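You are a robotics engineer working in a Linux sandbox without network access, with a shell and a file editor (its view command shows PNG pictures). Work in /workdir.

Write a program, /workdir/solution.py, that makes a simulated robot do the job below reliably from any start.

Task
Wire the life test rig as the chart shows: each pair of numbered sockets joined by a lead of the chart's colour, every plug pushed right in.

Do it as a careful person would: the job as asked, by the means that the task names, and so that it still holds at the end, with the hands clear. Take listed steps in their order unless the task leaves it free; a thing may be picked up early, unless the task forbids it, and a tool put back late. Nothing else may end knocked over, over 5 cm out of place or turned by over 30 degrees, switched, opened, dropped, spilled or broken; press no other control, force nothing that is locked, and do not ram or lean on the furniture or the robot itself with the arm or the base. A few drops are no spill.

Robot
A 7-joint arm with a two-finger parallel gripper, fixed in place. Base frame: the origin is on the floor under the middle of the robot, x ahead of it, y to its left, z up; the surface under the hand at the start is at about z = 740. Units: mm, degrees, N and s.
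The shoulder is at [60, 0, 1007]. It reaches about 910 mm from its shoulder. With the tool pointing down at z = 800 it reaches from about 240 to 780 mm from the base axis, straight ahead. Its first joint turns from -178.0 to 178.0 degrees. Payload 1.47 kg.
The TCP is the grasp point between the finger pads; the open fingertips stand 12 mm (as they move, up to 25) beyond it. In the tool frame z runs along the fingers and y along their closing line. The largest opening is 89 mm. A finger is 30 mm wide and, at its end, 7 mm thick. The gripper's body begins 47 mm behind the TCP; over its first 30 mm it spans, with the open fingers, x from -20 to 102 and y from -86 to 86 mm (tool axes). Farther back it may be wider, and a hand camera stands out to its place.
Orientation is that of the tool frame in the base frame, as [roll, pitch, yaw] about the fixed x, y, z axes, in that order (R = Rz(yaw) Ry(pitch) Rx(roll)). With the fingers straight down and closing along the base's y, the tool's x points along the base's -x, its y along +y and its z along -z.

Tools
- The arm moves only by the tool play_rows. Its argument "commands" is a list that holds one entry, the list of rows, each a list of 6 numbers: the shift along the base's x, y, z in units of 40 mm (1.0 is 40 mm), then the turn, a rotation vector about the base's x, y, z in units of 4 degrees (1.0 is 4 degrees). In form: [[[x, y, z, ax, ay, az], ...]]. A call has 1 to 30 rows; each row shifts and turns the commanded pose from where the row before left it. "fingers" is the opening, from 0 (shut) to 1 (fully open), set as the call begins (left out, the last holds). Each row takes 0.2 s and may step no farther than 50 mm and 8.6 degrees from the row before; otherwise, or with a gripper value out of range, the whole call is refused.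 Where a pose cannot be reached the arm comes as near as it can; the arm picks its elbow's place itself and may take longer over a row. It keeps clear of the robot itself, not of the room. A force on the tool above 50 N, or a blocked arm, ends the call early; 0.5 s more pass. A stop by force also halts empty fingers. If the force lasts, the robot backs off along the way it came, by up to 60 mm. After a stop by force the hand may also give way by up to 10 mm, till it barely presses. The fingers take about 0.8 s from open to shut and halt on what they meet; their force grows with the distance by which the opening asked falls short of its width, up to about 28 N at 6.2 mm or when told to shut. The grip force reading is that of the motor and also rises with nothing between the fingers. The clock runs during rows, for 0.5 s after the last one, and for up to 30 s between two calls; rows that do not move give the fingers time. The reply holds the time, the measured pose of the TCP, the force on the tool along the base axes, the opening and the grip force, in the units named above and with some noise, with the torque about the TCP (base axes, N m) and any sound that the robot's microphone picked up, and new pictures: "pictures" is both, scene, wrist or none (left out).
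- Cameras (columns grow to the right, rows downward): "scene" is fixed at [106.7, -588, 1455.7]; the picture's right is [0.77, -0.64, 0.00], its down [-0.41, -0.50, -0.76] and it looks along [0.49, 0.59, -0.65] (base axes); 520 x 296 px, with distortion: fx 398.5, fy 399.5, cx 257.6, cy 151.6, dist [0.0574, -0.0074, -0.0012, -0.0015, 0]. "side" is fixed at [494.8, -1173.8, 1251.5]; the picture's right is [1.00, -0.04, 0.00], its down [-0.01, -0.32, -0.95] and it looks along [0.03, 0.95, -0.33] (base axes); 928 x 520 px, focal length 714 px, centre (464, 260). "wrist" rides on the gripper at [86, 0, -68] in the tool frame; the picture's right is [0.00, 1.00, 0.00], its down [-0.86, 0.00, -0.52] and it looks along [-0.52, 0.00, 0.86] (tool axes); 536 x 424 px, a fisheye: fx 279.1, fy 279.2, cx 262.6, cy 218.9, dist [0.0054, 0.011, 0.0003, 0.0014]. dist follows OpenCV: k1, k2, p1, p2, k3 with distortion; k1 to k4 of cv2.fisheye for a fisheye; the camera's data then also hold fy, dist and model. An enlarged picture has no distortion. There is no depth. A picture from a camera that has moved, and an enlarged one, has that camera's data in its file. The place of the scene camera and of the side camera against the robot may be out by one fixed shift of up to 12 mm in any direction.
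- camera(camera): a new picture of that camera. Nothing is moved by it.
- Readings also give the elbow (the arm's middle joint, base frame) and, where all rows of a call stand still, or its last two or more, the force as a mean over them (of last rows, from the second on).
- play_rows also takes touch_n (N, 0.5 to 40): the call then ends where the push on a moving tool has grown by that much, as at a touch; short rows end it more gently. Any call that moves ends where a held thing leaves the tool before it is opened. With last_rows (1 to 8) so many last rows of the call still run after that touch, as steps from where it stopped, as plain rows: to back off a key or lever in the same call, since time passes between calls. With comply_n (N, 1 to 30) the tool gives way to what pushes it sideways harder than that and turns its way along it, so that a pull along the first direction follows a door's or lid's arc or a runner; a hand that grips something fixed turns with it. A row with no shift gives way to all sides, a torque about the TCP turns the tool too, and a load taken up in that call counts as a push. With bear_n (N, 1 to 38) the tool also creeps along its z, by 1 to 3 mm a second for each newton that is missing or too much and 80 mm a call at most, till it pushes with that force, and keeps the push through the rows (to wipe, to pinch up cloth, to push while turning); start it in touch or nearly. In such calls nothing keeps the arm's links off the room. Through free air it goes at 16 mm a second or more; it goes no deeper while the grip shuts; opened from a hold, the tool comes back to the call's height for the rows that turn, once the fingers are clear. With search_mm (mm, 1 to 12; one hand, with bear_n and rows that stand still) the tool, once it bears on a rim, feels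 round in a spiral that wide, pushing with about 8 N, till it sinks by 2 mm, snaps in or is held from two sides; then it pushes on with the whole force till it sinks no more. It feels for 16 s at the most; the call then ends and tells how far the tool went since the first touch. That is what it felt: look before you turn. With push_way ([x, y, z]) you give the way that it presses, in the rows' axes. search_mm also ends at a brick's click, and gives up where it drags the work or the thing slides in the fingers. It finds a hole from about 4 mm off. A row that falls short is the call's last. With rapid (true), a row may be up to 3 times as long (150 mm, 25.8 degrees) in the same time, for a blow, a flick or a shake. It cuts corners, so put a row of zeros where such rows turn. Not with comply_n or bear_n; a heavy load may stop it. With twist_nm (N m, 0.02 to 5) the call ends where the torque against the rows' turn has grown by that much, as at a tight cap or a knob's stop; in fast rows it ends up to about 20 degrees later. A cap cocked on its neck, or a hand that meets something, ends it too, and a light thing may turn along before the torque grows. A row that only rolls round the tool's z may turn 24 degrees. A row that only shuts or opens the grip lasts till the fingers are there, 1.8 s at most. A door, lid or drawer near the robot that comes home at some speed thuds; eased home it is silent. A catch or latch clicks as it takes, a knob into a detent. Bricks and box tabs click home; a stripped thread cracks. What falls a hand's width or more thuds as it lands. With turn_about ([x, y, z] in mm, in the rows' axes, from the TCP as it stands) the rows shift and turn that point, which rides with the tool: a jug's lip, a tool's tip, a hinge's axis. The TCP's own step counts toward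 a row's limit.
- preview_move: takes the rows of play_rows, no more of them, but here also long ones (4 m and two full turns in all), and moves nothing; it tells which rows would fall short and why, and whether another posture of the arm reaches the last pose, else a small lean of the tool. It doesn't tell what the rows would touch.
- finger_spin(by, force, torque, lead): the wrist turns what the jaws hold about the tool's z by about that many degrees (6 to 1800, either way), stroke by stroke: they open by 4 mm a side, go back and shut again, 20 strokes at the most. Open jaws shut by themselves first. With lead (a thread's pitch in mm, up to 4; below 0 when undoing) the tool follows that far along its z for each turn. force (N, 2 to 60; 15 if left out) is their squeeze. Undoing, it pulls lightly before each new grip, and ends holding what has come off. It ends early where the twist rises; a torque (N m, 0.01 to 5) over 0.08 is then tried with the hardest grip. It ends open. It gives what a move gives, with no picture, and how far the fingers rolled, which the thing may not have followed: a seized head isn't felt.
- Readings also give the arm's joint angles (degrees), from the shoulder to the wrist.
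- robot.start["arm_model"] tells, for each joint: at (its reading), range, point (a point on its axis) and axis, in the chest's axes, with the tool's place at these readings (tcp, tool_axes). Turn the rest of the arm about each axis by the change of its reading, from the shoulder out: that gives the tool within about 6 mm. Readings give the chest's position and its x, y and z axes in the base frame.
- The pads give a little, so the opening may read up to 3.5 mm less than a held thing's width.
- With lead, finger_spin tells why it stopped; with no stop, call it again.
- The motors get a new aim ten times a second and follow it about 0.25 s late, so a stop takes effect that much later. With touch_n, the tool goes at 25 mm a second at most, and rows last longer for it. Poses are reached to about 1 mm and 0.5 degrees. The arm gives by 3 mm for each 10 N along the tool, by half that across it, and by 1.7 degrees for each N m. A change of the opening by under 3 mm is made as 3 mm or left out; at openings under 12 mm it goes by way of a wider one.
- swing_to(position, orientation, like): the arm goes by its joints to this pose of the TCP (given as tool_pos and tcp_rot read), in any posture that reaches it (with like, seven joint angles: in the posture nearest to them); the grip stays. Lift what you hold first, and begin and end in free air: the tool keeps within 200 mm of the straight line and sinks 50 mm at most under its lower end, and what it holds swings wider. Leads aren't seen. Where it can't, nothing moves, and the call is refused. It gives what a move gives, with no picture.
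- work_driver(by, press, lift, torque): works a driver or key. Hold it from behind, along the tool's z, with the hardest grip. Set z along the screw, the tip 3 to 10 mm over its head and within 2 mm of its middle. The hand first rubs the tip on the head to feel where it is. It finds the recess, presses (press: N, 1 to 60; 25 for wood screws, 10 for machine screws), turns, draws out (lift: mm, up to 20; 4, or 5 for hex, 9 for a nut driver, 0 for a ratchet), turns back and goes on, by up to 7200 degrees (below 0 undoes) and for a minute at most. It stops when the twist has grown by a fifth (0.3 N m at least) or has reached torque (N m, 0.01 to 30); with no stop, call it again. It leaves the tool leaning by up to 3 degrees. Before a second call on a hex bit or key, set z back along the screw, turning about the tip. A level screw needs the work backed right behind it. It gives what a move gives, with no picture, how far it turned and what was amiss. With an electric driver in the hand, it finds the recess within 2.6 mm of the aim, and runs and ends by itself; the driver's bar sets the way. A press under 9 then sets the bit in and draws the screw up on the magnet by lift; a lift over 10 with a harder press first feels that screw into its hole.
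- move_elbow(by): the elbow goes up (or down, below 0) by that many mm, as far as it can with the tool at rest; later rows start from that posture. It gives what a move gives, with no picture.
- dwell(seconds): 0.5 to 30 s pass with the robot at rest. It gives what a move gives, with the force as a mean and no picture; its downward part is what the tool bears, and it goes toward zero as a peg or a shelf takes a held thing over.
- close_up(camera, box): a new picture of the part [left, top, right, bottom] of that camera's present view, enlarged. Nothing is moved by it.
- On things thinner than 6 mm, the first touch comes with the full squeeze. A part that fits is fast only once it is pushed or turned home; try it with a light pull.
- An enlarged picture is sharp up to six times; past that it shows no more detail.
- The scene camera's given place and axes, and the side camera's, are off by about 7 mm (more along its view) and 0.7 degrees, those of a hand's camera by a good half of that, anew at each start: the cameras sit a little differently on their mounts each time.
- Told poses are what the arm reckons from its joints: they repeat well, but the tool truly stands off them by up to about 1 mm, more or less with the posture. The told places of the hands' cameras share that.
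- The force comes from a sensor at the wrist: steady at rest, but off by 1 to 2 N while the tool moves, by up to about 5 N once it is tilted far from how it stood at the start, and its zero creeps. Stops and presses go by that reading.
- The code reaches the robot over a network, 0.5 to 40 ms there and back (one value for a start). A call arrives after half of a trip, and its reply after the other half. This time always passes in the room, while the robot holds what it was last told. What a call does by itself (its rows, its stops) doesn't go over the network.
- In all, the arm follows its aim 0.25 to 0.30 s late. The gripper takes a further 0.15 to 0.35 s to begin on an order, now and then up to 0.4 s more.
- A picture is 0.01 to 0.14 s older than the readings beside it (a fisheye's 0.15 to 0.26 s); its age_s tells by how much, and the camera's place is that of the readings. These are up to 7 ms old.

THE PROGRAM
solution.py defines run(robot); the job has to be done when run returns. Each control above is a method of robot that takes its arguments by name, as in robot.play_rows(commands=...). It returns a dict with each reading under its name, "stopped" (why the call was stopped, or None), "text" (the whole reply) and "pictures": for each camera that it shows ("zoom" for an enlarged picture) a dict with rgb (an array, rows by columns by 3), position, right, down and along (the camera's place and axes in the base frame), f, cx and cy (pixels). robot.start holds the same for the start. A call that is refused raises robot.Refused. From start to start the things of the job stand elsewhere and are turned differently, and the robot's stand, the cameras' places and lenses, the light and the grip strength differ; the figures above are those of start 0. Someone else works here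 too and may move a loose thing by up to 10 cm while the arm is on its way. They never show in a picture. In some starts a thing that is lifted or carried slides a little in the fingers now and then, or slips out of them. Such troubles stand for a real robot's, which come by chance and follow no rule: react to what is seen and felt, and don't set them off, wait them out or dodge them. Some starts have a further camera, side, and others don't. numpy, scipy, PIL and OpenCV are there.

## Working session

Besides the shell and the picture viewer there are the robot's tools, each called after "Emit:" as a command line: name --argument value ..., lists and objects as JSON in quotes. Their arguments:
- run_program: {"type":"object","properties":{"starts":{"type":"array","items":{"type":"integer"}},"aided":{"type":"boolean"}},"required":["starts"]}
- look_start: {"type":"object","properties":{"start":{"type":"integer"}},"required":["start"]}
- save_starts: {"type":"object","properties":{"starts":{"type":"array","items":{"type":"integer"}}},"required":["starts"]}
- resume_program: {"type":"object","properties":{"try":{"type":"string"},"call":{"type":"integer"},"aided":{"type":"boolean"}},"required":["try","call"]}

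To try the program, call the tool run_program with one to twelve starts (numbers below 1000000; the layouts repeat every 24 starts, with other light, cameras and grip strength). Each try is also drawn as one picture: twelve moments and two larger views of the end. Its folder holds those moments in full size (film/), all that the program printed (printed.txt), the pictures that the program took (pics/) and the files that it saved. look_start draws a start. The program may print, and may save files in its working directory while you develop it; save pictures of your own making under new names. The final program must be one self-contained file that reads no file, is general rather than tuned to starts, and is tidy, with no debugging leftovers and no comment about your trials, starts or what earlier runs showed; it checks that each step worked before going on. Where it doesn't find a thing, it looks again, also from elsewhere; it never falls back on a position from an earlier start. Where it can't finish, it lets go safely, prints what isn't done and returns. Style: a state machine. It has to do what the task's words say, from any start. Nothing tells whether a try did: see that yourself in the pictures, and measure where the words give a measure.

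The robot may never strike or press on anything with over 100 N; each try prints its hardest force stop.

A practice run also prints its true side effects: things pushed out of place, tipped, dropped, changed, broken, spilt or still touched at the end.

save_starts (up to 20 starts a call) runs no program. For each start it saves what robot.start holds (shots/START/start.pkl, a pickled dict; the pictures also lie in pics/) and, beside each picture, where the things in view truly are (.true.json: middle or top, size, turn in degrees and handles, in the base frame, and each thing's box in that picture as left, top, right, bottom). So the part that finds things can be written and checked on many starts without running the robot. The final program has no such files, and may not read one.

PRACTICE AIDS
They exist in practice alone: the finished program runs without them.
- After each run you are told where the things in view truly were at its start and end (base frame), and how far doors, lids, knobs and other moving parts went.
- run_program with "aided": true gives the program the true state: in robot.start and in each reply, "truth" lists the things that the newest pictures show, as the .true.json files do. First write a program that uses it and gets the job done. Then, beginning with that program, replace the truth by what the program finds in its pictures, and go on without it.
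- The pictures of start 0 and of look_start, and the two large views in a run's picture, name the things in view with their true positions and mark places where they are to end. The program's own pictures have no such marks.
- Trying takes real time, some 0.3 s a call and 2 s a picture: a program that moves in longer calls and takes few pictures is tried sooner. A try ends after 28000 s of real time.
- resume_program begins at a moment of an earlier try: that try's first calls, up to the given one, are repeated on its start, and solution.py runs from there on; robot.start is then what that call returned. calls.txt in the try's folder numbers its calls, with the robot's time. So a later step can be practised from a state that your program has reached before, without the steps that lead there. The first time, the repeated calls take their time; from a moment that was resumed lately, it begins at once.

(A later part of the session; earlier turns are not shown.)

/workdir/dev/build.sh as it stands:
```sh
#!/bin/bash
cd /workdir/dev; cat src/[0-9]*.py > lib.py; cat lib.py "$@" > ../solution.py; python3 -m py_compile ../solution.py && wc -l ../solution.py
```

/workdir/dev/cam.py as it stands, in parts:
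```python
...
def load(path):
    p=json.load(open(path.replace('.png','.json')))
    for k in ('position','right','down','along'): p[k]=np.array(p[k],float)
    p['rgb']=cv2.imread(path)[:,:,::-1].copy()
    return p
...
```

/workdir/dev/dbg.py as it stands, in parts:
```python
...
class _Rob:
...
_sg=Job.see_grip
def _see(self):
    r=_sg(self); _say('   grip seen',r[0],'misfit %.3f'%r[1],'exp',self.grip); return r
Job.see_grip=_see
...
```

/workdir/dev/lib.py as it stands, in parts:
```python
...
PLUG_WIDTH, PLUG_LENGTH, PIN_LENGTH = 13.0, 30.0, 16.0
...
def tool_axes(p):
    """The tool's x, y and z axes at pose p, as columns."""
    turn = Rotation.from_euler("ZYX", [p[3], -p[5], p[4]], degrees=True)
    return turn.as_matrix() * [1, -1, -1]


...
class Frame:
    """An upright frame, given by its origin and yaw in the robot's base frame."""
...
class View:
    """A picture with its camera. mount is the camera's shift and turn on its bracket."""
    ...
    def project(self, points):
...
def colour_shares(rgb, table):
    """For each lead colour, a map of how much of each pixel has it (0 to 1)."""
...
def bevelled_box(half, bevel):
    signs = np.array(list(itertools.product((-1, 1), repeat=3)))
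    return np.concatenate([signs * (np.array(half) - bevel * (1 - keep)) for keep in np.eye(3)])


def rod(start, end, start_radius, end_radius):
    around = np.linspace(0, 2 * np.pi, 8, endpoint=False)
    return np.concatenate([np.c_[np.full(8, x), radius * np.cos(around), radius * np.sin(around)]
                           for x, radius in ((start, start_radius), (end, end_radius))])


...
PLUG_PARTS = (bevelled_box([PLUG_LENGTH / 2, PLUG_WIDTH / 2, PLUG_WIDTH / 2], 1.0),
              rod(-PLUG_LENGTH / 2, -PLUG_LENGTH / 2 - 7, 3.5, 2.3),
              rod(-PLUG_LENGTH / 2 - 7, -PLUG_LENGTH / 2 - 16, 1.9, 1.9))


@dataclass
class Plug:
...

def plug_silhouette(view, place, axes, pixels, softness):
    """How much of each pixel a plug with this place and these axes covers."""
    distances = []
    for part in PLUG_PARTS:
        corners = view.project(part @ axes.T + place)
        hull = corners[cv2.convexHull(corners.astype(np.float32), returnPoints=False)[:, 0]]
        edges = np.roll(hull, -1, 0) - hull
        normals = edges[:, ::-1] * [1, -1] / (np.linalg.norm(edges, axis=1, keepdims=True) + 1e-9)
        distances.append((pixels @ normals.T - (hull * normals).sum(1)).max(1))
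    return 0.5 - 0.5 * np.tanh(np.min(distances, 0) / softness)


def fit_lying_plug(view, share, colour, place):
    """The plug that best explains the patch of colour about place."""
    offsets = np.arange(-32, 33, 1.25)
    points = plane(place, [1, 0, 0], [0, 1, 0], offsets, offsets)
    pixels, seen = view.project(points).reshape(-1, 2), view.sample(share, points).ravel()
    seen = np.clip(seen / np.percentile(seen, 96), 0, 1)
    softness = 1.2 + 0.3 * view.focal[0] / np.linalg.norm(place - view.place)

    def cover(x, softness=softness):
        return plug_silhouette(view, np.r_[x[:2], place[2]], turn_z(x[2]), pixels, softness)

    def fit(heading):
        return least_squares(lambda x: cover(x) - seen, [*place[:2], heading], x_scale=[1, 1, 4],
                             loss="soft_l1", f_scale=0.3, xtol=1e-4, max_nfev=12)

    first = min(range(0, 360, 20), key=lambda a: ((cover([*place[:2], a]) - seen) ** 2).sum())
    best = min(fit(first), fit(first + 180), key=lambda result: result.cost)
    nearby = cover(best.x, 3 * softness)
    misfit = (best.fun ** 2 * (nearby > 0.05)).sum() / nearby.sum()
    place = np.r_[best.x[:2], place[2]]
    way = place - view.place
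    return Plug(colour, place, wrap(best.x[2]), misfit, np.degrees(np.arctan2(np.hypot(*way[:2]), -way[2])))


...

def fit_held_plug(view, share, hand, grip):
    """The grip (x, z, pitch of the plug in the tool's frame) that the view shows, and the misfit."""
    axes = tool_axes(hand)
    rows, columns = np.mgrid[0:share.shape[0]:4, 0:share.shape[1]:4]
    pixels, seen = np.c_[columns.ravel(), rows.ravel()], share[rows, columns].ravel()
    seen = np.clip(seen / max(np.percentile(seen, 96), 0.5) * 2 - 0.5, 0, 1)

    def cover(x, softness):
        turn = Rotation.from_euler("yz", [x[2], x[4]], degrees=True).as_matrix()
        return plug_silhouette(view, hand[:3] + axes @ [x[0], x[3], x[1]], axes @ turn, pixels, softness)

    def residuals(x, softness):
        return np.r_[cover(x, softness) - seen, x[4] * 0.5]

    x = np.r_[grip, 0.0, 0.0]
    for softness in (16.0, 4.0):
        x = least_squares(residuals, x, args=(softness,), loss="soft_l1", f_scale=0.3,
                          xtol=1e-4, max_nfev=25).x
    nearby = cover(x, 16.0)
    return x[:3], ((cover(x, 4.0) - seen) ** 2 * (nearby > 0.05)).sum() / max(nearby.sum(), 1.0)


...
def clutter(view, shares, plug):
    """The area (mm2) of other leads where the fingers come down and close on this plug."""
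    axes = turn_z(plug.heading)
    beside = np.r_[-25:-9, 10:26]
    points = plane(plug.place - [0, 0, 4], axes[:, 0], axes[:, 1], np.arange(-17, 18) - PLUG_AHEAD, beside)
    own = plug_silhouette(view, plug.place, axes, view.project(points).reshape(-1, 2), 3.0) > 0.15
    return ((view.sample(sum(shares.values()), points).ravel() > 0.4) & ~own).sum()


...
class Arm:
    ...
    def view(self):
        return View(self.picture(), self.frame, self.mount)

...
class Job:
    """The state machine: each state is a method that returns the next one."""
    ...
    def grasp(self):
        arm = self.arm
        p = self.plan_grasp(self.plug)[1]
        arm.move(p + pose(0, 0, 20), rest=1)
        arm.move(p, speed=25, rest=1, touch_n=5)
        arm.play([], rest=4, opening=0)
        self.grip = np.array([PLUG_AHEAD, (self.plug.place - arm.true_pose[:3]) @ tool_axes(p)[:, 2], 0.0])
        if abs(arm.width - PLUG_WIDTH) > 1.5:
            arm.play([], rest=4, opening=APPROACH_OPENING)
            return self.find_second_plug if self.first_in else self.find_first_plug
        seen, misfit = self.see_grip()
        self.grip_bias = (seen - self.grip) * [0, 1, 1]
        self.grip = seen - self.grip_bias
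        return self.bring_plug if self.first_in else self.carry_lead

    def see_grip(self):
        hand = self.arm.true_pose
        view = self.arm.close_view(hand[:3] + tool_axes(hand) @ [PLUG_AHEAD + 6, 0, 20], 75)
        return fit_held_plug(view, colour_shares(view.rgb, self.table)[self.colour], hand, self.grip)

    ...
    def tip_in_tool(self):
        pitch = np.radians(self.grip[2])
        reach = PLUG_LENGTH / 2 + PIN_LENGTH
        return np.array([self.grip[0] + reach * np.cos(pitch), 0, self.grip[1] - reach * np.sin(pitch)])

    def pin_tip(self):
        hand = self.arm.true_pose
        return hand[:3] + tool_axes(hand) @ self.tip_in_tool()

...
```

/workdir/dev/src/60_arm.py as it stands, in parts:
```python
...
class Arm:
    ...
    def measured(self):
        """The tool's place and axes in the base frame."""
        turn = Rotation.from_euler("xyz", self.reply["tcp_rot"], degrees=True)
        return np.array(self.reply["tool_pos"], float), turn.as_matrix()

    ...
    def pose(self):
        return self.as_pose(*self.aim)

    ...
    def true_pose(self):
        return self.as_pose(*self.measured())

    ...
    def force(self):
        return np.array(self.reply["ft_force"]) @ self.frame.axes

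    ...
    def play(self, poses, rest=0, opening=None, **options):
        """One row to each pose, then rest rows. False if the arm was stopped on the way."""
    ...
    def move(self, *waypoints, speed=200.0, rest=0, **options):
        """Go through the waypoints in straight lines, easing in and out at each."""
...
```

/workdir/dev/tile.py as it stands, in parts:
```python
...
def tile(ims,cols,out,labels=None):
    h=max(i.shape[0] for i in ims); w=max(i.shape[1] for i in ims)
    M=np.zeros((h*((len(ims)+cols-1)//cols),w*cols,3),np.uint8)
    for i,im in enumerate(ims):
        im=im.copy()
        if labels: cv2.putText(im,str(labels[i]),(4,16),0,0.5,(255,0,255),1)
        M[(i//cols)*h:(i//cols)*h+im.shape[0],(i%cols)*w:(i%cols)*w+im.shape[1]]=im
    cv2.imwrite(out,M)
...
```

View /workdir/dev/t.png

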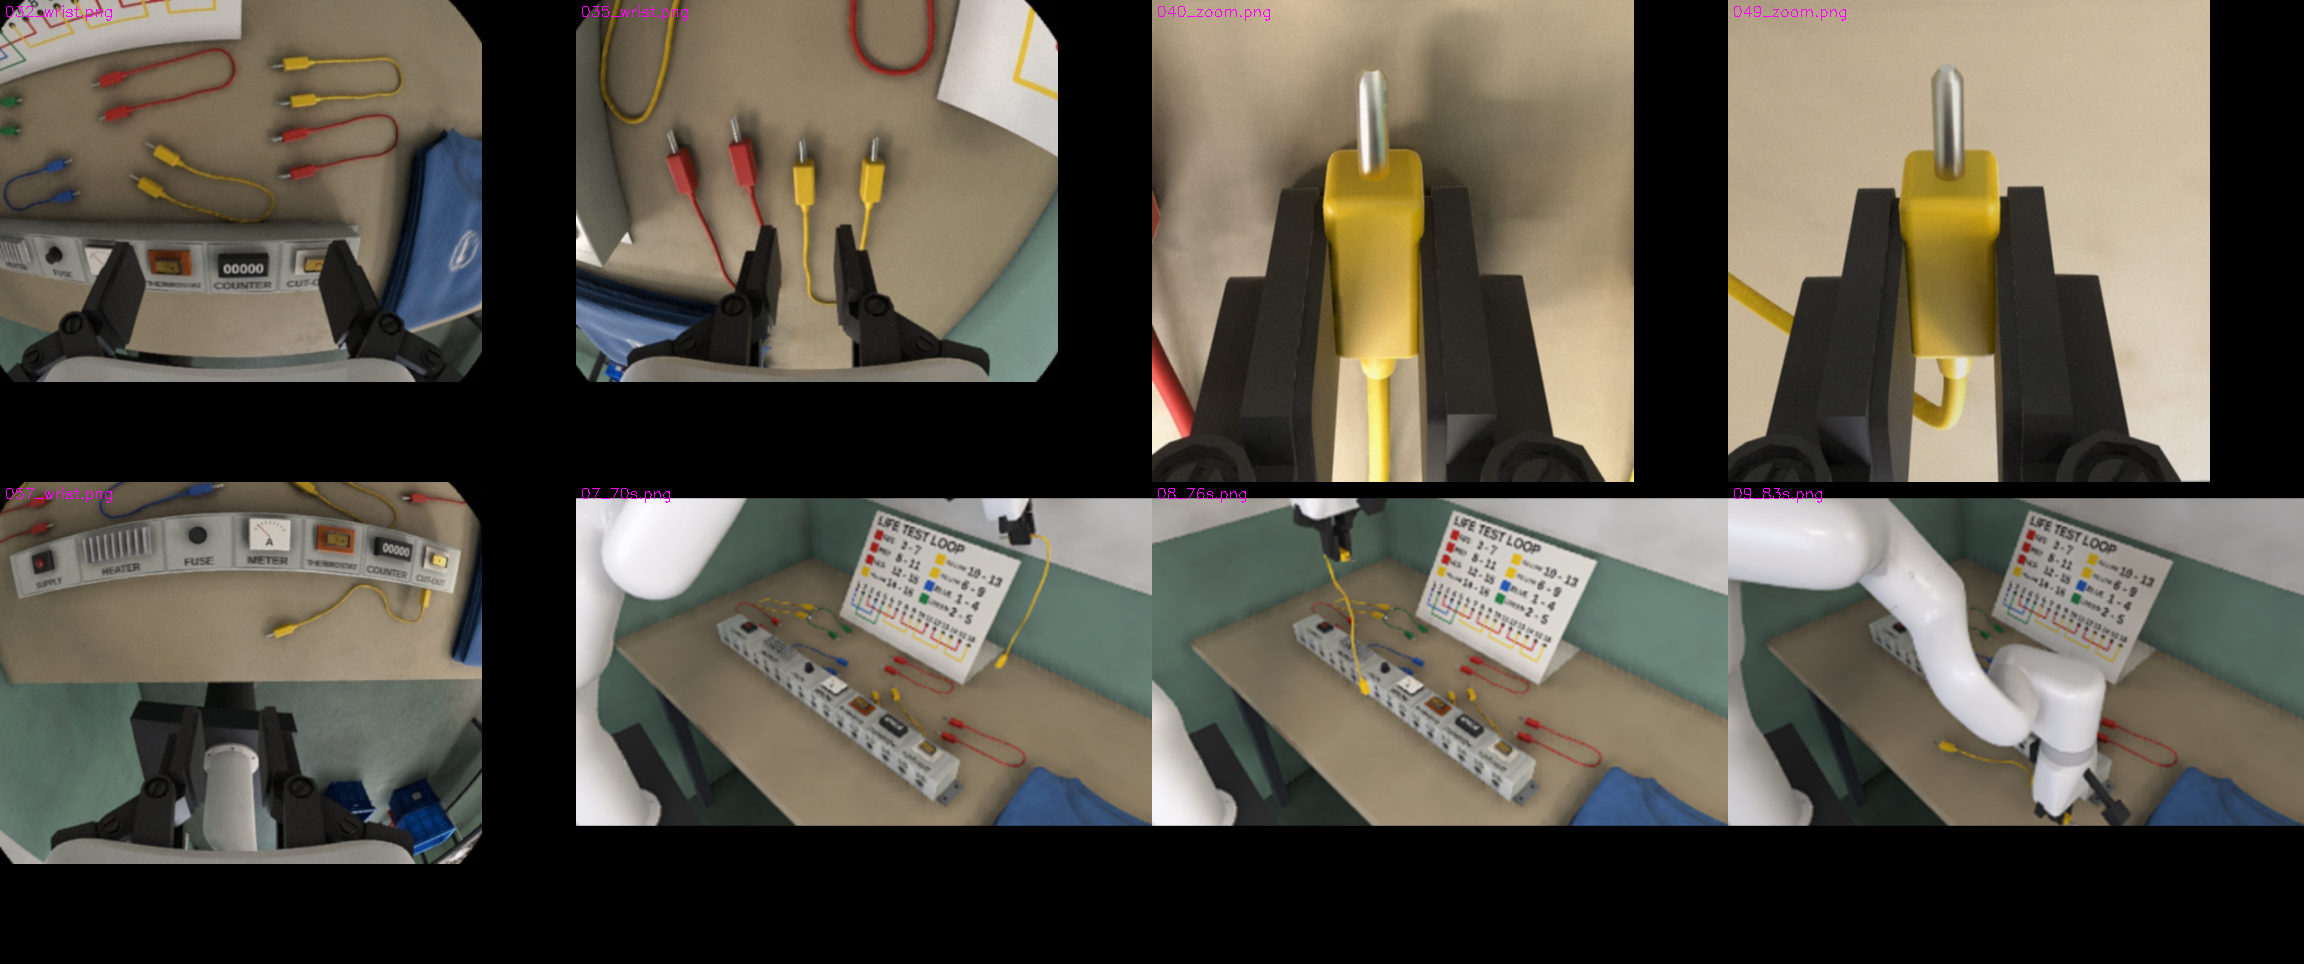

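```bash
cd /workdir/dev/src
python3 - <<'E'
s=open('45_plugs.py').read()
i=s.index('def plug_silhouette'); j=s.index('def fit_lying_plug')
s=s[:i]+'''def silhouette(view, parts, place, axes, pixels, softness):
    """How much of each pixel is covered by convex parts that have this place and these axes."""
    distances = []
    for part in parts:
        corners = view.project(part @ axes.T + place)
        hull = corners[cv2.convexHull(corners.astype(np.float32), returnPoints=False)[:, 0]]
        edges = np.roll(hull, -1, 0) - hull
        normals = edges[:, ::-1] * [1, -1] / (np.linalg.norm(edges, axis=1, keepdims=True) + 1e-9)
        distances.append((pixels @ normals.T - (hull * normals).sum(1)).max(1))
    return 0.5 - 0.5 * np.tanh(np.min(distances, 0) / softness)


'''+s[j:]
s=s.replace("plug_silhouette(view, np.r_","silhouette(view, PLUG_PARTS, np.r_")
s=s.replace('''1.9, 1.9))
''','''1.9, 1.9))
PIN = rod(PLUG_LENGTH / 2, PLUG_LENGTH / 2 + PIN_LENGTH, 2.0, 2.0)
PADS = [bevelled_box([15.5, 10, 20], 0.0) + [0, side * 14.8, 5] for side in (-1, 1)]
''')
i=s.index('def fit_held_plug')
s=s[:i]+'''def fit_held_plug(view, share, hand, grip, trust):
    """The grip (x, z, pitch of the plug in the tool's frame) that the view shows, and the misfit.

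    trust tells how firmly each of the three is held to the grip that is given."""
    axes = tool_axes(hand)
    plateau = cv2.dilate(cv2.GaussianBlur(share, (0, 0), 2), np.ones((15, 15), np.uint8))
    rows, columns = np.mgrid[0:share.shape[0]:2, share.shape[1] // 4:share.shape[1] * 3 // 4:3]
    pixels = np.c_[columns.ravel(), rows.ravel()]
    seen = np.minimum(share / np.maximum(plateau, 0.4), 1)[rows, columns].ravel()

    def cover(x, softness):
        turn = axes @ Rotation.from_euler("yz", [x[2], x[4]], degrees=True).as_matrix()
        place = hand[:3] + axes @ [x[0], x[3], x[1]]
        return (silhouette(view, PLUG_PARTS[:1], place, turn, pixels, softness)
                * (1 - silhouette(view, [PIN], place, turn, pixels, softness)))

    def residuals(x, softness):
        return np.r_[(cover(x, softness) - seen) * weight, (x - np.r_[grip, 0, 0]) * [*trust, 0, 0.5]]

    x, weight = np.r_[grip, 0.0, 0.0], 1.0
    for softness in (12.0, 4.0, 2.5):
        x = least_squares(residuals, x, args=(softness,), loss="soft_l1", f_scale=0.3,
                          xtol=1e-4, max_nfev=15).x
        middle = hand[:3] + axes[:, 1] * x[3]
        tail = rod(x[0] - 40, x[0] - PLUG_LENGTH / 2 + 2, 3.8, 3.8) + [0, 0, x[1] - 2]
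        weight = 1 - silhouette(view, [*PADS, tail], middle, axes, pixels, 1.0)
    nearby = cover(x, 16.0)
    return x[:3], (((cover(x, 2.5) - seen) * weight) ** 2 * (nearby > 0.05)).sum() / max(nearby.sum(), 1.0)


'''
open('45_plugs.py','w').write(s)
s=open('50_grasp.py').read()
s=s.replace("plug_silhouette(view, plug.place,","silhouette(view, PLUG_PARTS, plug.place,")
open('50_grasp.py','w').write(s)
s=open('70_job.py').read()
s=s.replace('''        seen, misfit = self.see_grip()
        self.grip_bias = (seen - self.grip) * [0, 1, 1]
        self.grip = seen - self.grip_bias
''','''        self.grip, misfit = self.see_grip((0, 300, 300))
''').replace('''        seen, misfit = self.see_grip()
        self.grip = seen - self.grip_bias
''','''        seen, misfit = self.see_grip((0, 0, 0))
''').replace("def see_grip(self):","def see_grip(self, trust):").replace("hand, self.grip)","hand, self.grip, trust)")
open('70_job.py','w').write(s)
s=open('../dbg.py').read()
s=s.replace("def _see(self):","def _see(self,*a):").replace("_sg(self)","_sg(self,*a)")
open('../dbg.py','w').write(s)
E
cd ..; ./build.sh dbg.py
cat > runlog.py <<'E'
from lib import *
import pickle,glob,json
from tile import tile
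np.set_printoptions(precision=2,suppress=True,linewidth=200)
def rundirs(pat): return sorted(glob.glob(f'/workdir/runs/{pat}*'),key=lambda r:(r.split('_start')[0],int(r.split('start')[1].split('_')[0])))
def pictures(R,kind=None):
    L=pickle.load(open(R+'/calls.pkl','rb')); files=[f for f in sorted(glob.glob(R+'/pics/*.png'),key=lambda f:int(f.split('/')[-1].split('_')[0])) if not f.split('/')[-1].startswith('000')]
    E=[e for e in L if e['pics']]; files=files[len(files)-len(E):]
    for e,f in zip(E,files):
        c,p=list(e['pics'].items())[0]
        if kind and c!=kind: continue
        p=dict(p,rgb=cv2.imread(f)[:,:,::-1].copy()); e['file']=f
        yield e,View(p,Frame(*e['frame']),e['mount'])
E
cat > d4.py <<'E'
from runlog import *
import sys,time
ims=[]
for R in rundirs(sys.argv[1]):
    for e,v in pictures(R,'zoom'):
        j=e['job']; sh=colour_shares(v.rgb,j['table'])[j['colour']]; t=time.time()
        g,m=fit_held_plug(v,sh,e['hand'],j['grip'],(0,0,0)); print(R[-11:],e['n'],e['state'],j['colour'],j['grip'],g,'tipz %.2f'%(g[1]-31*np.radians(g[2])),'%.3f'%m,round(time.time()-t,1))
E
python3 d4.py 013
```

```text
904 ../solution.py
/013_start0 31 grasp yellow [ 6. 19.  0.] [ 2.47 23.66 -7.67] tipz 27.82 0.021 1.0
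/013_start0 37 check_grip yellow [ 6.41 19.    0.  ] [ 1.21 25.02 -6.55] tipz 28.57 0.012 1.2
```

Emit:
run_program --starts '[0,4,7,10]'

```text
start 0: the program ran to its end; ended at 103 s after 43 calls; force stops 0; side effects: none; picture: runs/014_start0/film.png
truly, at the start (base frame, mm): red test lead middle [555.0, 446.0, 743.0]; red plug middle [536.0, 346.0, 746.0], turned -178.0 degrees; red plug middle [582.0, 348.0, 746.0], turned -178.0 degrees; red test lead middle [736.0, -84.0, 743.0]; red plug middle [686.0, 6.0, 746.0], turned 16.0 degrees; red plug middle [730.0, 18.0, 746.0], turned 16.0 degrees; red test lead middle [688.0, -314.0, 743.0]; red plug middle [632.0, -229.0, 746.0], turned 20.0 degrees; red plug middle [676.0, -213.0, 746.0], turned 20.0 degrees; yellow test lead middle [630.0, 428.0, 743.0]; yellow plug middle [661.0, 330.0, 746.0], turned -150.0 degrees; yellow plug middle [700.0, 353.0, 746.0], turned -150.0 degrees; yellow test lead middle [592.0, -147.0, 743.0]; yellow plug middle [601.0, -44.0, 746.0], turned -26.0 degrees; yellow plug middle [643.0, -64.0, 746.0], turned -26.0 degrees; yellow test lead middle [768.0, -307.0, 743.0]
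truly, at the end (base frame, mm): red test lead middle [555.0, 446.0, 743.0]; red plug middle [536.0, 346.0, 746.0], turned -178.0 degrees; red plug middle [582.0, 348.0, 746.0], turned -178.0 degrees; red test lead middle [736.0, -84.0, 743.0]; red plug middle [686.0, 6.0, 746.0], turned 16.0 degrees; red plug middle [730.0, 18.0, 746.0], turned 16.0 degrees; red test lead middle [688.0, -314.0, 743.0]; red plug middle [632.0, -229.0, 746.0], turned 20.0 degrees; red plug middle [676.0, -213.0, 746.0], turned 20.0 degrees; yellow test lead middle [630.0, 428.0, 743.0]; yellow plug middle [661.0, 330.0, 746.0], turned -150.0 degrees; yellow plug middle [700.0, 353.0, 746.0], turned -150.0 degrees; yellow test lead middle [592.0, -147.0, 743.0]; yellow plug middle [601.0, -44.0, 746.0], turned -26.0 degrees; yellow plug middle [643.0, -64.0, 746.0], turned -26.0 degrees; yellow test lead middle [436.0, -186.0, 746.0]
done 0 {'find_rig': 1, 'calibrate': 1, 'touch_table': 1, 'read_chart': 1, 'choose_link': 1, 'find_first_plug': 1, 'look_closely': 1, 'grasp': 1, 'carry_lead': 1, 'check_grip': 1, 'insert': 1, 'park': 1} real 97 s

start 4: the program ran to its end; ended at 93 s after 43 calls; force stops 0; side effects: none; picture: runs/014_start4/film.png
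truly, at the start (base frame, mm): red test lead middle [600.0, 362.0, 743.0]; red plug middle [603.0, 260.0, 746.0], turned -165.0 degrees; red plug middle [647.0, 271.0, 746.0], turned -165.0 degrees; red test lead middle [731.0, -181.0, 743.0]; red plug middle [679.0, -93.0, 746.0], turned 18.0 degrees; red plug middle [722.0, -79.0, 746.0], turned 18.0 degrees; red test lead middle [647.0, -328.0, 743.0]; red plug middle [580.0, -252.0, 746.0], turned 28.0 degrees; red plug middle [620.0, -230.0, 746.0], turned 28.0 degrees; yellow test lead middle [703.0, 404.0, 743.0]; yellow plug middle [701.0, 302.0, 746.0], turned -168.0 degrees; yellow plug middle [746.0, 312.0, 746.0], turned -168.0 degrees; yellow test lead middle [605.0, -158.0, 743.0]; yellow plug middle [593.0, -57.0, 746.0], turned -6.0 degrees; yellow plug middle [638.0, -62.0, 746.0], turned -6.0 degrees; yellow test lead middle [691.0, -344.0, 744.0]
truly, at the end (base frame, mm): red test lead middle [600.0, 362.0, 743.0]; red plug middle [603.0, 260.0, 746.0], turned -165.0 degrees; red plug middle [647.0, 271.0, 746.0], turned -165.0 degrees; red test lead middle [731.0, -181.0, 743.0]; red plug middle [679.0, -93.0, 746.0], turned 18.0 degrees; red plug middle [722.0, -79.0, 746.0], turned 18.0 degrees; red test lead middle [647.0, -328.0, 743.0]; red plug middle [580.0, -252.0, 746.0], turned 28.0 degrees; red plug middle [620.0, -230.0, 746.0], turned 28.0 degrees; yellow test lead middle [703.0, 404.0, 743.0]; yellow plug middle [701.0, 302.0, 746.0], turned -168.0 degrees; yellow plug middle [746.0, 312.0, 746.0], turned -168.0 degrees; yellow test lead middle [605.0, -158.0, 743.0]; yellow plug middle [593.0, -57.0, 746.0], turned -6.0 degrees; yellow plug middle [638.0, -62.0, 746.0],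 turned -6.0 degrees; yellow test lead middle [354.0, -214.0, 746.0]
done 0 {'find_rig': 1, 'calibrate': 1, 'touch_table': 1, 'read_chart': 1, 'choose_link': 1, 'find_first_plug': 1, 'look_closely': 1, 'grasp': 1, 'carry_lead': 1, 'check_grip': 1, 'insert': 1, 'park': 1} real 92 s

start 7: the program ran to its end; ended at 179 s after 78 calls; force stops 0; side effects: none; picture: runs/014_start7/film.png
truly, at the start (base frame, mm): red test lead middle [606.0, 364.0, 743.0]; red plug middle [585.0, 267.0, 746.0], turned 174.0 degrees; red plug middle [631.0, 263.0, 746.0], turned 175.0 degrees; red test lead middle [601.0, -190.0, 743.0]; red plug middle [564.0, -92.0, 746.0], turned -1.0 degrees; red plug middle [610.0, -93.0, 746.0], turned -1.0 degrees; red test lead middle [578.0, -350.0, 743.0]; red plug middle [588.0, -249.0, 746.0], turned -19.0 degrees; red plug middle [632.0, -263.0, 746.0], turned -18.0 degrees; yellow test lead middle [550.0, 445.0, 743.0]; yellow plug middle [560.0, 343.0, 746.0], turned -161.0 degrees; yellow plug middle [604.0, 358.0, 747.0], turned -161.0 degrees; yellow test lead middle [610.0, -112.0, 743.0]; yellow plug middle [589.0, -13.0, 746.0], turned -1.0 degrees; yellow plug middle [635.0, -13.0, 746.0], turned -1.0 degrees; yellow test lead middle [747.0, -316.0, 743.0]
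truly, at the end (base frame, mm): red test lead middle [373.0, -155.0, 749.0]; red plug middle [348.0, 5.0, 746.0], turned 2.0 degrees; red plug middle [445.0, -258.0, 763.0], turned -90.0 degrees; red test lead middle [656.0, -117.0, 755.0]; red plug middle [554.0, -96.0, 748.0], turned -21.0 degrees; red plug middle [590.0, -48.0, 746.0], turned 121.0 degrees; red test lead middle [578.0, -350.0, 743.0]; red plug middle [588.0, -249.0, 746.0], turned -19.0 degrees; red plug middle [632.0, -263.0, 746.0], turned -18.0 degrees; yellow test lead middle [647.0, 341.0, 743.0]; yellow plug middle [545.0, 343.0, 746.0], turned 103.0 degrees; yellow plug middle [555.0, 292.0, 746.0], turned 107.0 degrees; yellow test lead middle [353.0, -260.0, 748.0]; yellow plug middle [448.0, -216.0, 762.0], turned -89.0 degrees; yellow plug middle [450.0, -300.0, 762.0], turned -89.0 degrees; yellow test lead middle [747.0, -316.0, 743.0]
done 1 {'find_rig': 1, 'calibrate': 1, 'touch_table': 1, 'read_chart': 1, 'choose_link': 2, 'find_first_plug': 2, 'look_closely': 3, 'grasp': 3, 'carry_lead': 2, 'check_grip': 3, 'insert': 3, 'release': 2, 'find_second_plug': 1, 'bring_plug': 1, 'park': 1} real 182 s

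start 10: the program ran to its end; ended at 92 s after 42 calls; force stops 0; side effects: none; picture: runs/014_start10/film.png
truly, at the start (base frame, mm): red test lead middle [562.0, 462.0, 743.0]; red plug middle [588.0, 361.0, 746.0], turned -145.0 degrees; red plug middle [626.0, 387.0, 746.0], turned -145.0 degrees; red test lead middle [746.0, -30.0, 743.0]; red plug middle [705.0, 64.0, 746.0], turned 11.0 degrees; red plug middle [750.0, 72.0, 746.0], turned 11.0 degrees; red test lead middle [681.0, -238.0, 743.0]; red plug middle [626.0, -157.0, 746.0], turned 31.0 degrees; red plug middle [667.0, -134.0, 746.0], turned 28.0 degrees; yellow test lead middle [725.0, 474.0, 743.0]; yellow plug middle [726.0, 372.0, 746.0], turned -166.0 degrees; yellow plug middle [771.0, 382.0, 746.0], turned -166.0 degrees; yellow test lead middle [609.0, -97.0, 743.0]; yellow plug middle [607.0, 4.0, 746.0], turned -12.0 degrees; yellow plug middle [653.0, -3.0, 746.0], turned -11.0 degrees; yellow test lead middle [739.0, -306.0, 743.0]
truly, at the end (base frame, mm): red test lead middle [562.0, 462.0, 743.0]; red plug middle [588.0, 361.0, 746.0], turned -145.0 degrees; red plug middle [626.0, 387.0, 746.0], turned -145.0 degrees; red test lead middle [746.0, -30.0, 743.0]; red plug middle [705.0, 64.0, 746.0], turned 11.0 degrees; red plug middle [750.0, 72.0, 746.0], turned 11.0 degrees; red test lead middle [681.0, -238.0, 743.0]; red plug middle [626.0, -157.0, 746.0], turned 30.0 degrees; red plug middle [667.0, -134.0, 746.0], turned 28.0 degrees; yellow test lead middle [725.0, 474.0, 743.0]; yellow plug middle [726.0, 372.0, 746.0], turned -166.0 degrees; yellow plug middle [771.0, 382.0, 746.0], turned -166.0 degrees; yellow test lead middle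 [395.0, -152.0, 746.0]; yellow plug middle [429.0, -8.0, 746.0], turned -23.0 degrees; yellow plug middle [497.0, -229.0, 762.0], turned -87.0 degrees; yellow test lead middle [739.0, -306.0, 743.0]
done 0 {'find_rig': 1, 'calibrate': 1, 'touch_table': 1, 'read_chart': 1, 'choose_link': 1, 'find_first_plug': 1, 'look_closely': 1, 'grasp': 1, 'carry_lead': 1, 'check_grip': 1, 'insert': 1, 'park': 1} real 88 s
```

```bash
cd /workdir; for r in runs/014*; do echo $r; grep -v "find_\|look_cl\|carry\|bring\|release\|check_grip" $r/trace.txt | cut -c1-170 | sed 's/stopped in row 4: it sank and bears again, or is held from two sides; the commanded pose i/sank/' | tail -n +5| head -40; done
```

```text
runs/014_start0
#22-21 t=47 choose_link ('yellow', 14, 16) J 
   grip seen [ 6.4 19.1 -0. ] misfit 0.029 exp [ 6.  19.1  0. ]
#28-31 t=64 grasp w=12.8 at [ 227.8 -287.7   25.6   99.4    0.    -0.3] f=[0.2 0.5 0. ] J [ -18   -2 -126]
   grip seen [ 1.4 25.  -6. ] misfit 0.012 exp [ 6.4 19.1 -0. ]
   #40 sank | None [7.8, 0.9, 1.9] [-8.26, -1.08, 0.41]
#38-40 t=97 insert tip-sock [11.  -0.1 -0.6] pose [-0.6  0.7 -3.6] f=[ 0.1 -0.6 -0.4] w=13.2 J [-16 -19 -46]
#41-43 t=103 park  J 
runs/014_start10
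#22-21 t=42 choose_link ('yellow', 14, 16) J 
   grip seen [ 6.1 19.8 -0. ] misfit 0.055 exp [ 6.  19.8  0. ]
#28-31 t=58 grasp w=12.8 at [ 153.8 -113.    26.3   75.8    0.    -0. ] f=[-0.2 -0.1 -0.1] J [-23  25 -67]
   grip seen [ 0.7 25.8 -7.5] misfit 0.017 exp [ 6.1 19.8 -0. ]
   #39 sank | None [7.3, 0.5, 0.9] [-6.89, -0.16, 1.19]
#37-39 t=87 insert tip-sock [12.3 -0.4 -0.7] pose [-0.4 -0.  -1.8] f=[-1.4  0.2 -1. ] w=13.2 J [-44  16 -23]
#40-42 t=92 park  J 
runs/014_start4
#22-21 t=40 choose_link ('yellow', 14, 16) J 
   grip seen [ 6.7 19.8 -0. ] misfit 0.034 exp [ 6.  19.8  0. ]
#28-31 t=56 grasp w=12.8 at [ 249.8 -269.7   26.3   91.2    0.    -0. ] f=[ 0.3 -0.2  0.3] J [ -30   18 -106]
   grip seen [ 2.4 25.5 -7.9] misfit 0.013 exp [ 6.7 19.8 -0. ]
   #40 sank | None [8.3, -0.2, 1.6] [-9.34, 0.53, 1.16]
#38-40 t=88 insert tip-sock [10.8 -0.3 -1.3] pose [-0.4  1.2 -4.6] f=[-1.1  0.3 -0.8] w=13.2 J [-41   3 -34]
#41-43 t=93 park  J 
runs/014_start7
#22-21 t=46 choose_link ('yellow', 14, 16) J 
   grip seen [ 7.7 20.2 -0. ] misfit 0.026 exp [ 6.  20.2  0. ]
#28-31 t=63 grasp w=12.7 at [182.3 -47.1  26.7  88.1   0.2   0. ] f=[0.  0.  0.1] J [  3  -7 -96]
   #33  | thud  [0.13, -0.14, -0.29]
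   grip seen [ 3.3 26.3 -8.1] misfit 0.013 exp [ 7.7 20.2 -0. ]
   #39 sank | snap [6.5, -0.1, 0.8] [-6.72, 0.29, 1.3]
#37-39 t=94 insert tip-sock [15.8 -0.3 -0.4] pose [-0.4  0.8 -2. ] f=[-1.2 -0.2 -0.7] w=13.3 J [-22 -17 -45]
   grip seen [ 6.1 20.1 -0. ] misfit 0.021 exp [ 6.  20.1  0. ]
#46-49 t=110 grasp w=13.3 at [-79.2 -99.6  26.6  65.7   0.2  -0.1] f=[-0.1 -0.3  0.2] J [ -7  -9 -81]
   grip seen [ 1.2 26.8 -8.3] misfit 0.013 exp [ 6.1 20.1 -0. ]
   #55 sank | snap [6.3, 0.2, 0.4] [-5.97, -0.66, 0.79]
#53-55 t=124 insert tip-sock [16.2 -0.  -0.3] pose [-0.3  0.1 -1.6] f=[-1.5 -0.6 -0.3] w=13.3 J [-18 -11 -33]
#58-57 t=127 choose_link ('red', 12, 15) J 
   grip seen [ 6.7 19.  -0. ] misfit 0.020 exp [ 6. 19.  0.]
#64-67 t=145 grasp w=12.7 at [185.  259.1  25.5 -96.1  -0.1   0.2] f=[ 0.1 -0.4  0.1] J [ 25   1 122]
   grip seen [ 2.  25.2 -7.6] misfit 0.016 exp [ 6.7 19.  -0. ]
   #75 sank | None [8.3, 0.3, 1.4] [-8.94, -0.52, 1.43]
#73-75 t=174 insert tip-sock [11.7 -0.  -1.2] pose [-0.9 -0.1 -3.7] f=[-0.8 -0.3 -0.7] w=13.3 J [ -3 -31 -43]
#76-78 t=179 park  J 
```

```bash
cd /workdir/dev; cat > mkres.py <<'E'
import sys,pickle,numpy as np
R,n=sys.argv[1],int(sys.argv[2])
e=[e for e in pickle.load(open(f'/workdir/runs/{R}/calls.pkl','rb')) if e['n']==n][0]
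import json
st=pickle.load(open(f'/workdir/shots/{int(R.split("start")[1])%24}/start.pkl','rb'))
w={k:(v.tolist() if hasattr(v,'tolist') else v) for k,v in st['pictures']['wrist'].items() if k!='rgb'}; w['rgb']=None
L=lambda v: f'np.array({v.tolist()})' if isinstance(v,np.ndarray) else repr(v)
print(f'''
def resumed(robot):
    rob=_Rob(robot); real=robot.start
    rob.start=dict(real,arm_model={st['arm_model']},pictures=dict(wrist={w}),tool_pos={st['tool_pos']},tcp_rot={st['tcp_rot']})
    job=Job(rob); rob.job=job; a=job.arm; a.reply=real; a.aim=a.measured()
    a.frame=Frame({L(e['frame'][0])},{e['frame'][1]}); a.mount={L(e['mount'])}''')
for k,v in e['job'].items(): print(f'    job.{k}={L(v)}')
print('    return job')
E
python3 mkres.py 014_start0 39 > res.py
cat > t_ins.py <<'E'
def run(robot):
    np.set_printoptions(precision=2)
    job=resumed(robot); arm=job.arm
    level = pose(*job.socket); level[:3] -= tool_axes(level) @ job.tip_in_tool()
    def st(t):
        r=arm.reply; print(t,'tip',job.pin_tip()-job.socket,'ang',arm.true_pose[3:],'f',arm.force,'tq',np.array(r['wrist_torque'])@arm.frame.axes,r.get('heard') or '',np.array(r.get('mean force',[0,0,0]))@arm.frame.axes if r['stopped'] else '')
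    ex=arm.frame.axes[:,0].tolist()
    def back():
        arm.move(level-pose(10,0,0),speed=20); arm.move(level-pose(3,0,0),speed=25,rest=1); st('back')
    for d in (3,8,11,14,17,20,23,26):
        arm.move(level+pose(d,0,0),speed=12,rest=2); st(d)
        if arm.reply.get('heard') or arm.force[0]<-25: break
    back()
    arm.play([],rest=4,bear_n=7,search_mm=4,push_way=ex); st('s7')
    arm.play([],rest=10,bear_n=18,push_way=ex); st('b18'); arm.aim=arm.measured()
    back()
    arm.play([],rest=4,bear_n=28,search_mm=4,push_way=ex); st('s28')
    back()
    arm.play([],rest=15,bear_n=18,push_way=ex); st('b18'); print(arm.reply['text'])
    print(job.see_grip((0,300,300)))
E
./build.sh dbg.py res.py t_ins.py
```

```text
937 ../solution.py
```

Emit:
resume_program --try "014_start0" --call 39

```text
start 0: the program ran to its end; ended at 133 s after 19 calls; force stops 0; side effects: lt lead a is still touched; picture: runs/015_start0/film.png
truly, at the start (base frame, mm): red test lead middle [555.0, 446.0, 743.0]; red plug middle [536.0, 346.0, 746.0], turned -178.0 degrees; red plug middle [582.0, 348.0, 746.0], turned -178.0 degrees; red test lead middle [736.0, -84.0, 743.0]; red plug middle [686.0, 6.0, 746.0], turned 16.0 degrees; red plug middle [730.0, 18.0, 746.0], turned 16.0 degrees; red test lead middle [688.0, -314.0, 743.0]; red plug middle [632.0, -229.0, 746.0], turned 20.0 degrees; red plug middle [676.0, -213.0, 746.0], turned 20.0 degrees; yellow test lead middle [630.0, 428.0, 743.0]; yellow plug middle [661.0, 330.0, 746.0], turned -150.0 degrees; yellow plug middle [700.0, 353.0, 746.0], turned -150.0 degrees; yellow test lead middle [592.0, -147.0, 743.0]; yellow plug middle [601.0, -44.0, 746.0], turned -26.0 degrees; yellow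 plug middle [643.0, -64.0, 746.0], turned -26.0 degrees; yellow test lead middle [768.0, -307.0, 743.0]
truly, at the end (base frame, mm): red test lead middle [555.0, 446.0, 743.0]; red plug middle [536.0, 346.0, 746.0], turned -178.0 degrees; red plug middle [582.0, 348.0, 746.0], turned -178.0 degrees; red test lead middle [736.0, -84.0, 743.0]; red plug middle [686.0, 6.0, 746.0], turned 16.0 degrees; red plug middle [730.0, 18.0, 746.0], turned 16.0 degrees; red test lead middle [688.0, -314.0, 743.0]; red plug middle [632.0, -229.0, 746.0], turned 20.0 degrees; red plug middle [676.0, -213.0, 746.0], turned 20.0 degrees; yellow test lead middle [630.0, 428.0, 743.0]; yellow plug middle [661.0, 330.0, 746.0], turned -150.0 degrees; yellow plug middle [700.0, 353.0, 746.0], turned -150.0 degrees; yellow test lead middle [592.0, -147.0, 743.0]; yellow plug middle [601.0, -44.0, 746.0], turned -26.0 degrees; yellow plug middle [643.0, -64.0, 746.0], turned -26.0 degrees; yellow test lead middle [437.0, -186.0, 746.0]
3 tip [ 2.71 -0.08 -0.3 ] ang [ 0.01 -0.2  -0.  ] f [ 0.1  -0.01  0.3 ] tq [-0.    0.05  0.  ]  
8 tip [ 4.22 -0.01 -0.3 ] ang [-0.09  0.4  -0.  ] f [-5.98  1.46  2.5 ] tq [0.06 0.06 0.05]  
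11 tip [ 5.29 -0.   -0.46] ang [-0.09  0.5  -0.1 ] f [-10.31   3.25   5.  ] tq [0.03 0.07 0.09]  
14 tip [ 9.53 -0.14 -0.09] ang [-0.09  0.6  -0.3 ] f [-7.99  2.39  3.4 ] tq [0.01 0.03 0.08]  
17 tip [10.08 -0.04 -0.32] ang [-0.19  0.7  -0.5 ] f [-11.91   3.32   5.2 ] tq [0.04 0.09 0.1 ]  
20 tip [10.82 -0.09 -0.35] ang [-0.29  0.7  -0.7 ] f [-15.53   3.32   6.4 ] tq [0.08 0.11 0.11]  
23 tip [11.28 -0.11 -0.32] ang [-0.29  0.8  -0.8 ] f [-19.22   4.53   7.9 ] tq [0.1  0.11 0.15]  
26 tip [15.67 -0.43 -0.52] ang [-0.29  0.7  -0.8 ] f [-16.5    4.54   7.6 ] tq [0.03 0.22 0.15] snap 
back tip [-3.68  1.36 -0.4 ] ang [-0.09  0.4  -0.  ] f [ 0.28 -0.23 -0.1 ] tq [ 0.03  0.04 -0.01]  
s7 tip [ 9.47 -0.13 -0.41] ang [-0.29  0.5  -1.1 ] f [-0.24 -0.38 -0.1 ] tq [ 0.02  0.1  -0.01]  [-5.5  -0.21  0.73]
b18 tip [11.18 -0.3  -0.73] ang [-0.49  1.   -1.9 ] f [-18.55   4.26   8.4 ] tq [0.06 0.14 0.12]  
back tip [ 4.36 -0.08 -0.44] ang [ 0.11 -0.5   0.4 ] f [-5.63  0.02  2.2 ] tq [0.11 0.07 0.01]  
s28 tip [15.82 -0.02 -1.09] ang [-0.29  0.3  -2.  ] f [-0.04 -0.4  -0.1 ] tq [0.03 0.1  0.01] snap [-9.69  0.48  1.68]
back tip [-2.3  -0.14 -0.43] ang [ 0.01  0.1  -0.2 ] f [ 0.   0.  -0.4] tq [-0.01  0.01 -0.01]  
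b18 tip [11.21 -0.15 -1.05] ang [-0.19  0.5  -1.  ] f [-18.26   5.03   8.3 ] tq [0.03 0.13 0.12]  
time_s: 133.2
tool_pos: [474.1, -286.2, 780.5]
tcp_rot: [-179.5, 1.0, 6.1]
ft_force: [-18.7, 3.0, 8.3]
mean force: [-14.4, 1.92, 5.99]
wrist_torque: [0.02, 0.13, 0.12]
width: 12.8
grip_force: 28.3
joint angles: [-18.0, 24.5, -17.0, 119.4, 10.7, 38.8, -48.1]
elbow: [213.9, -66.1, 1253.2]
joints allow a turn about the tool's z of: [250.0, -170.0]
chest position: [-0.5, 0.3, 1007.0]
chest axes: [[1.0, 0.0, 0.0006], [0.0, 1.0, -0.0001], [-0.0006, 0.0001, 1.0]]
(array([-23.14,  19.1 ,  -0.  ]), np.float64(0.0985326859603371))
```

```bash
cd /workdir/dev; cat > t_ins.py <<'E'
def run(robot):
    np.set_printoptions(precision=2)
    job=resumed(robot); arm=job.arm
    level = pose(*job.socket); level[:3] -= tool_axes(level) @ job.tip_in_tool()
    def st(t):
        r=arm.reply; print(t,'tip',job.pin_tip()-job.socket,'ang',arm.true_pose[3:],'f',arm.force,'tq',np.array(r['wrist_torque'])@arm.frame.axes,r.get('heard') or '',(r['stopped'] or '')[15:50])
    ex=arm.frame.axes[:,0].tolist()
    def back():
        arm.move(level-pose(16,0,0),speed=20); st('out'); arm.move(level-pose(3,0,0),speed=25,rest=1)
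    def find():
        arm.play([],rest=4,bear_n=6,search_mm=4,push_way=ex); st('s6')
        p=pose(*job.pin_tip()); p[:3]-=tool_axes(p)@job.tip_in_tool(); return p
    p=find(); arm.move(p,rest=1); st('lev')
    arm.move(p+pose(20,0,0),speed=8,comply_n=1.5,touch_n=28); st('comply'); arm.aim=arm.measured()
    back()
    p=find()
    for i in range(9):
        f=arm.force; p=p+pose(2.5,0.35*f[1],0.3*f[2]); arm.move(p,rest=1); st(f'own {p[:3]-level[:3]}')
        if arm.reply.get('heard') or arm.force[0]<-25: break
    back()
E
./build.sh dbg.py res.py t_ins.py
```

```text
937 ../solution.py
```

Emit:
resume_program --try "014_start0" --call 39

```text
start 0: the program ran to its end; ended at 129 s after 9 calls; force stops 0; side effects: lt lead a is still touched; picture: runs/016_start0/film.png
truly, at the start (base frame, mm): red test lead middle [555.0, 446.0, 743.0]; red plug middle [536.0, 346.0, 746.0], turned -178.0 degrees; red plug middle [582.0, 348.0, 746.0], turned -178.0 degrees; red test lead middle [736.0, -84.0, 743.0]; red plug middle [686.0, 6.0, 746.0], turned 16.0 degrees; red plug middle [730.0, 18.0, 746.0], turned 16.0 degrees; red test lead middle [688.0, -314.0, 743.0]; red plug middle [632.0, -229.0, 746.0], turned 20.0 degrees; red plug middle [676.0, -213.0, 746.0], turned 20.0 degrees; yellow test lead middle [630.0, 428.0, 743.0]; yellow plug middle [661.0, 330.0, 746.0], turned -150.0 degrees; yellow plug middle [700.0, 353.0, 746.0], turned -150.0 degrees; yellow test lead middle [592.0, -147.0, 743.0]; yellow plug middle [601.0, -44.0, 746.0], turned -26.0 degrees; yellow plug middle [643.0, -64.0, 746.0], turned -26.0 degrees; yellow test lead middle [768.0, -307.0, 743.0]
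truly, at the end (base frame, mm): red test lead middle [555.0, 446.0, 743.0]; red plug middle [536.0, 346.0, 746.0], turned -178.0 degrees; red plug middle [582.0, 348.0, 746.0], turned -178.0 degrees; red test lead middle [736.0, -84.0, 743.0]; red plug middle [686.0, 6.0, 746.0], turned 16.0 degrees; red plug middle [730.0, 18.0, 746.0], turned 16.0 degrees; red test lead middle [688.0, -314.0, 743.0]; red plug middle [632.0, -229.0, 746.0], turned 20.0 degrees; red plug middle [676.0, -213.0, 746.0], turned 20.0 degrees; yellow test lead middle [630.0, 428.0, 743.0]; yellow plug middle [661.0, 330.0, 746.0], turned -150.0 degrees; yellow plug middle [700.0, 353.0, 746.0], turned -150.0 degrees; yellow test lead middle [592.0, -147.0, 743.0]; yellow plug middle [601.0, -44.0, 746.0], turned -26.0 degrees; yellow plug middle [643.0, -64.0, 746.0], turned -26.0 degrees; yellow test lead middle [436.0, -186.0, 746.0]
s6 tip [ 9.35 -0.04 -0.43] ang [ 0.21  1.   -1.6 ] f [-0.73 -0.22 -0.9 ] tq [ 0.    0.1  -0.01]  4: it sank and bears again, or is h
lev tip [ 9.26 -0.07 -0.23] ang [0.21 0.1  0.1 ] f [-0.46 -0.55 -0.4 ] tq [ 0.08  0.03 -0.01]  
comply tip [14.52  0.12 -0.48] ang [-0.49  0.7  -2.3 ] f [-17.93  -2.05  -1.4 ] tq [-0.04  0.3   0.01] snap 
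out tip [10.48  0.67  5.79] ang [ 0.91 -1.4   2.7 ] f [ 24.02 -10.29 -14.6 ] tq [-0.26 -0.41 -0.33]  
s6 tip [11.01  0.15  3.24] ang [ 0.51  3.5  -0.3 ] f [-1.55 -5.87  0.  ] tq [-0.16  0.12 -0.24]  
own [13.51 -1.91  3.24] tip [12.41 -0.37  2.49] ang [ 0.51  4.4  -1.8 ] f [-26.43   1.2    6.7 ] tq [ 0.06  0.28 -0.02]  
out tip [2.09 0.6  2.83] ang [ 0.71  3.3  -0.  ] f [ 5.14 -8.11 -2.3 ] tq [-0.14  0.08 -0.31]
```

```bash
cd /workdir/dev; cat > d5.py <<'E'
from runlog import *
import sys,time
ims=[]
for R in rundirs(sys.argv[1]):
    for e,v in list(pictures(R,'zoom'))[::2]:
        j=e['job']; sh=colour_shares(v.rgb,j['table'])[j['colour']]; t=time.time()
        g,m=fit_held_plug(v,sh,e['hand'],j['grip'],(0,300,300)); h=e['hand']; A=tool_axes(h)
        im=cv2.resize(v.rgb[40:440,150:390,::-1],None,fx=2,fy=2,interpolation=cv2.INTER_CUBIC)
        for part in (PLUG_PARTS[0],PIN):
            c=(v.project(part@A.T+h[:3]+A@[g[0],0,g[1]])-[150,40])*2+0.5
            cv2.polylines(im,[cv2.convexHull(c.astype(np.int32))],True,(255,0,255),1)
        ims.append(im)
tile(ims[:8],4,'t.png')
E
python3 d5.py 014
```

```text
(no output)
```

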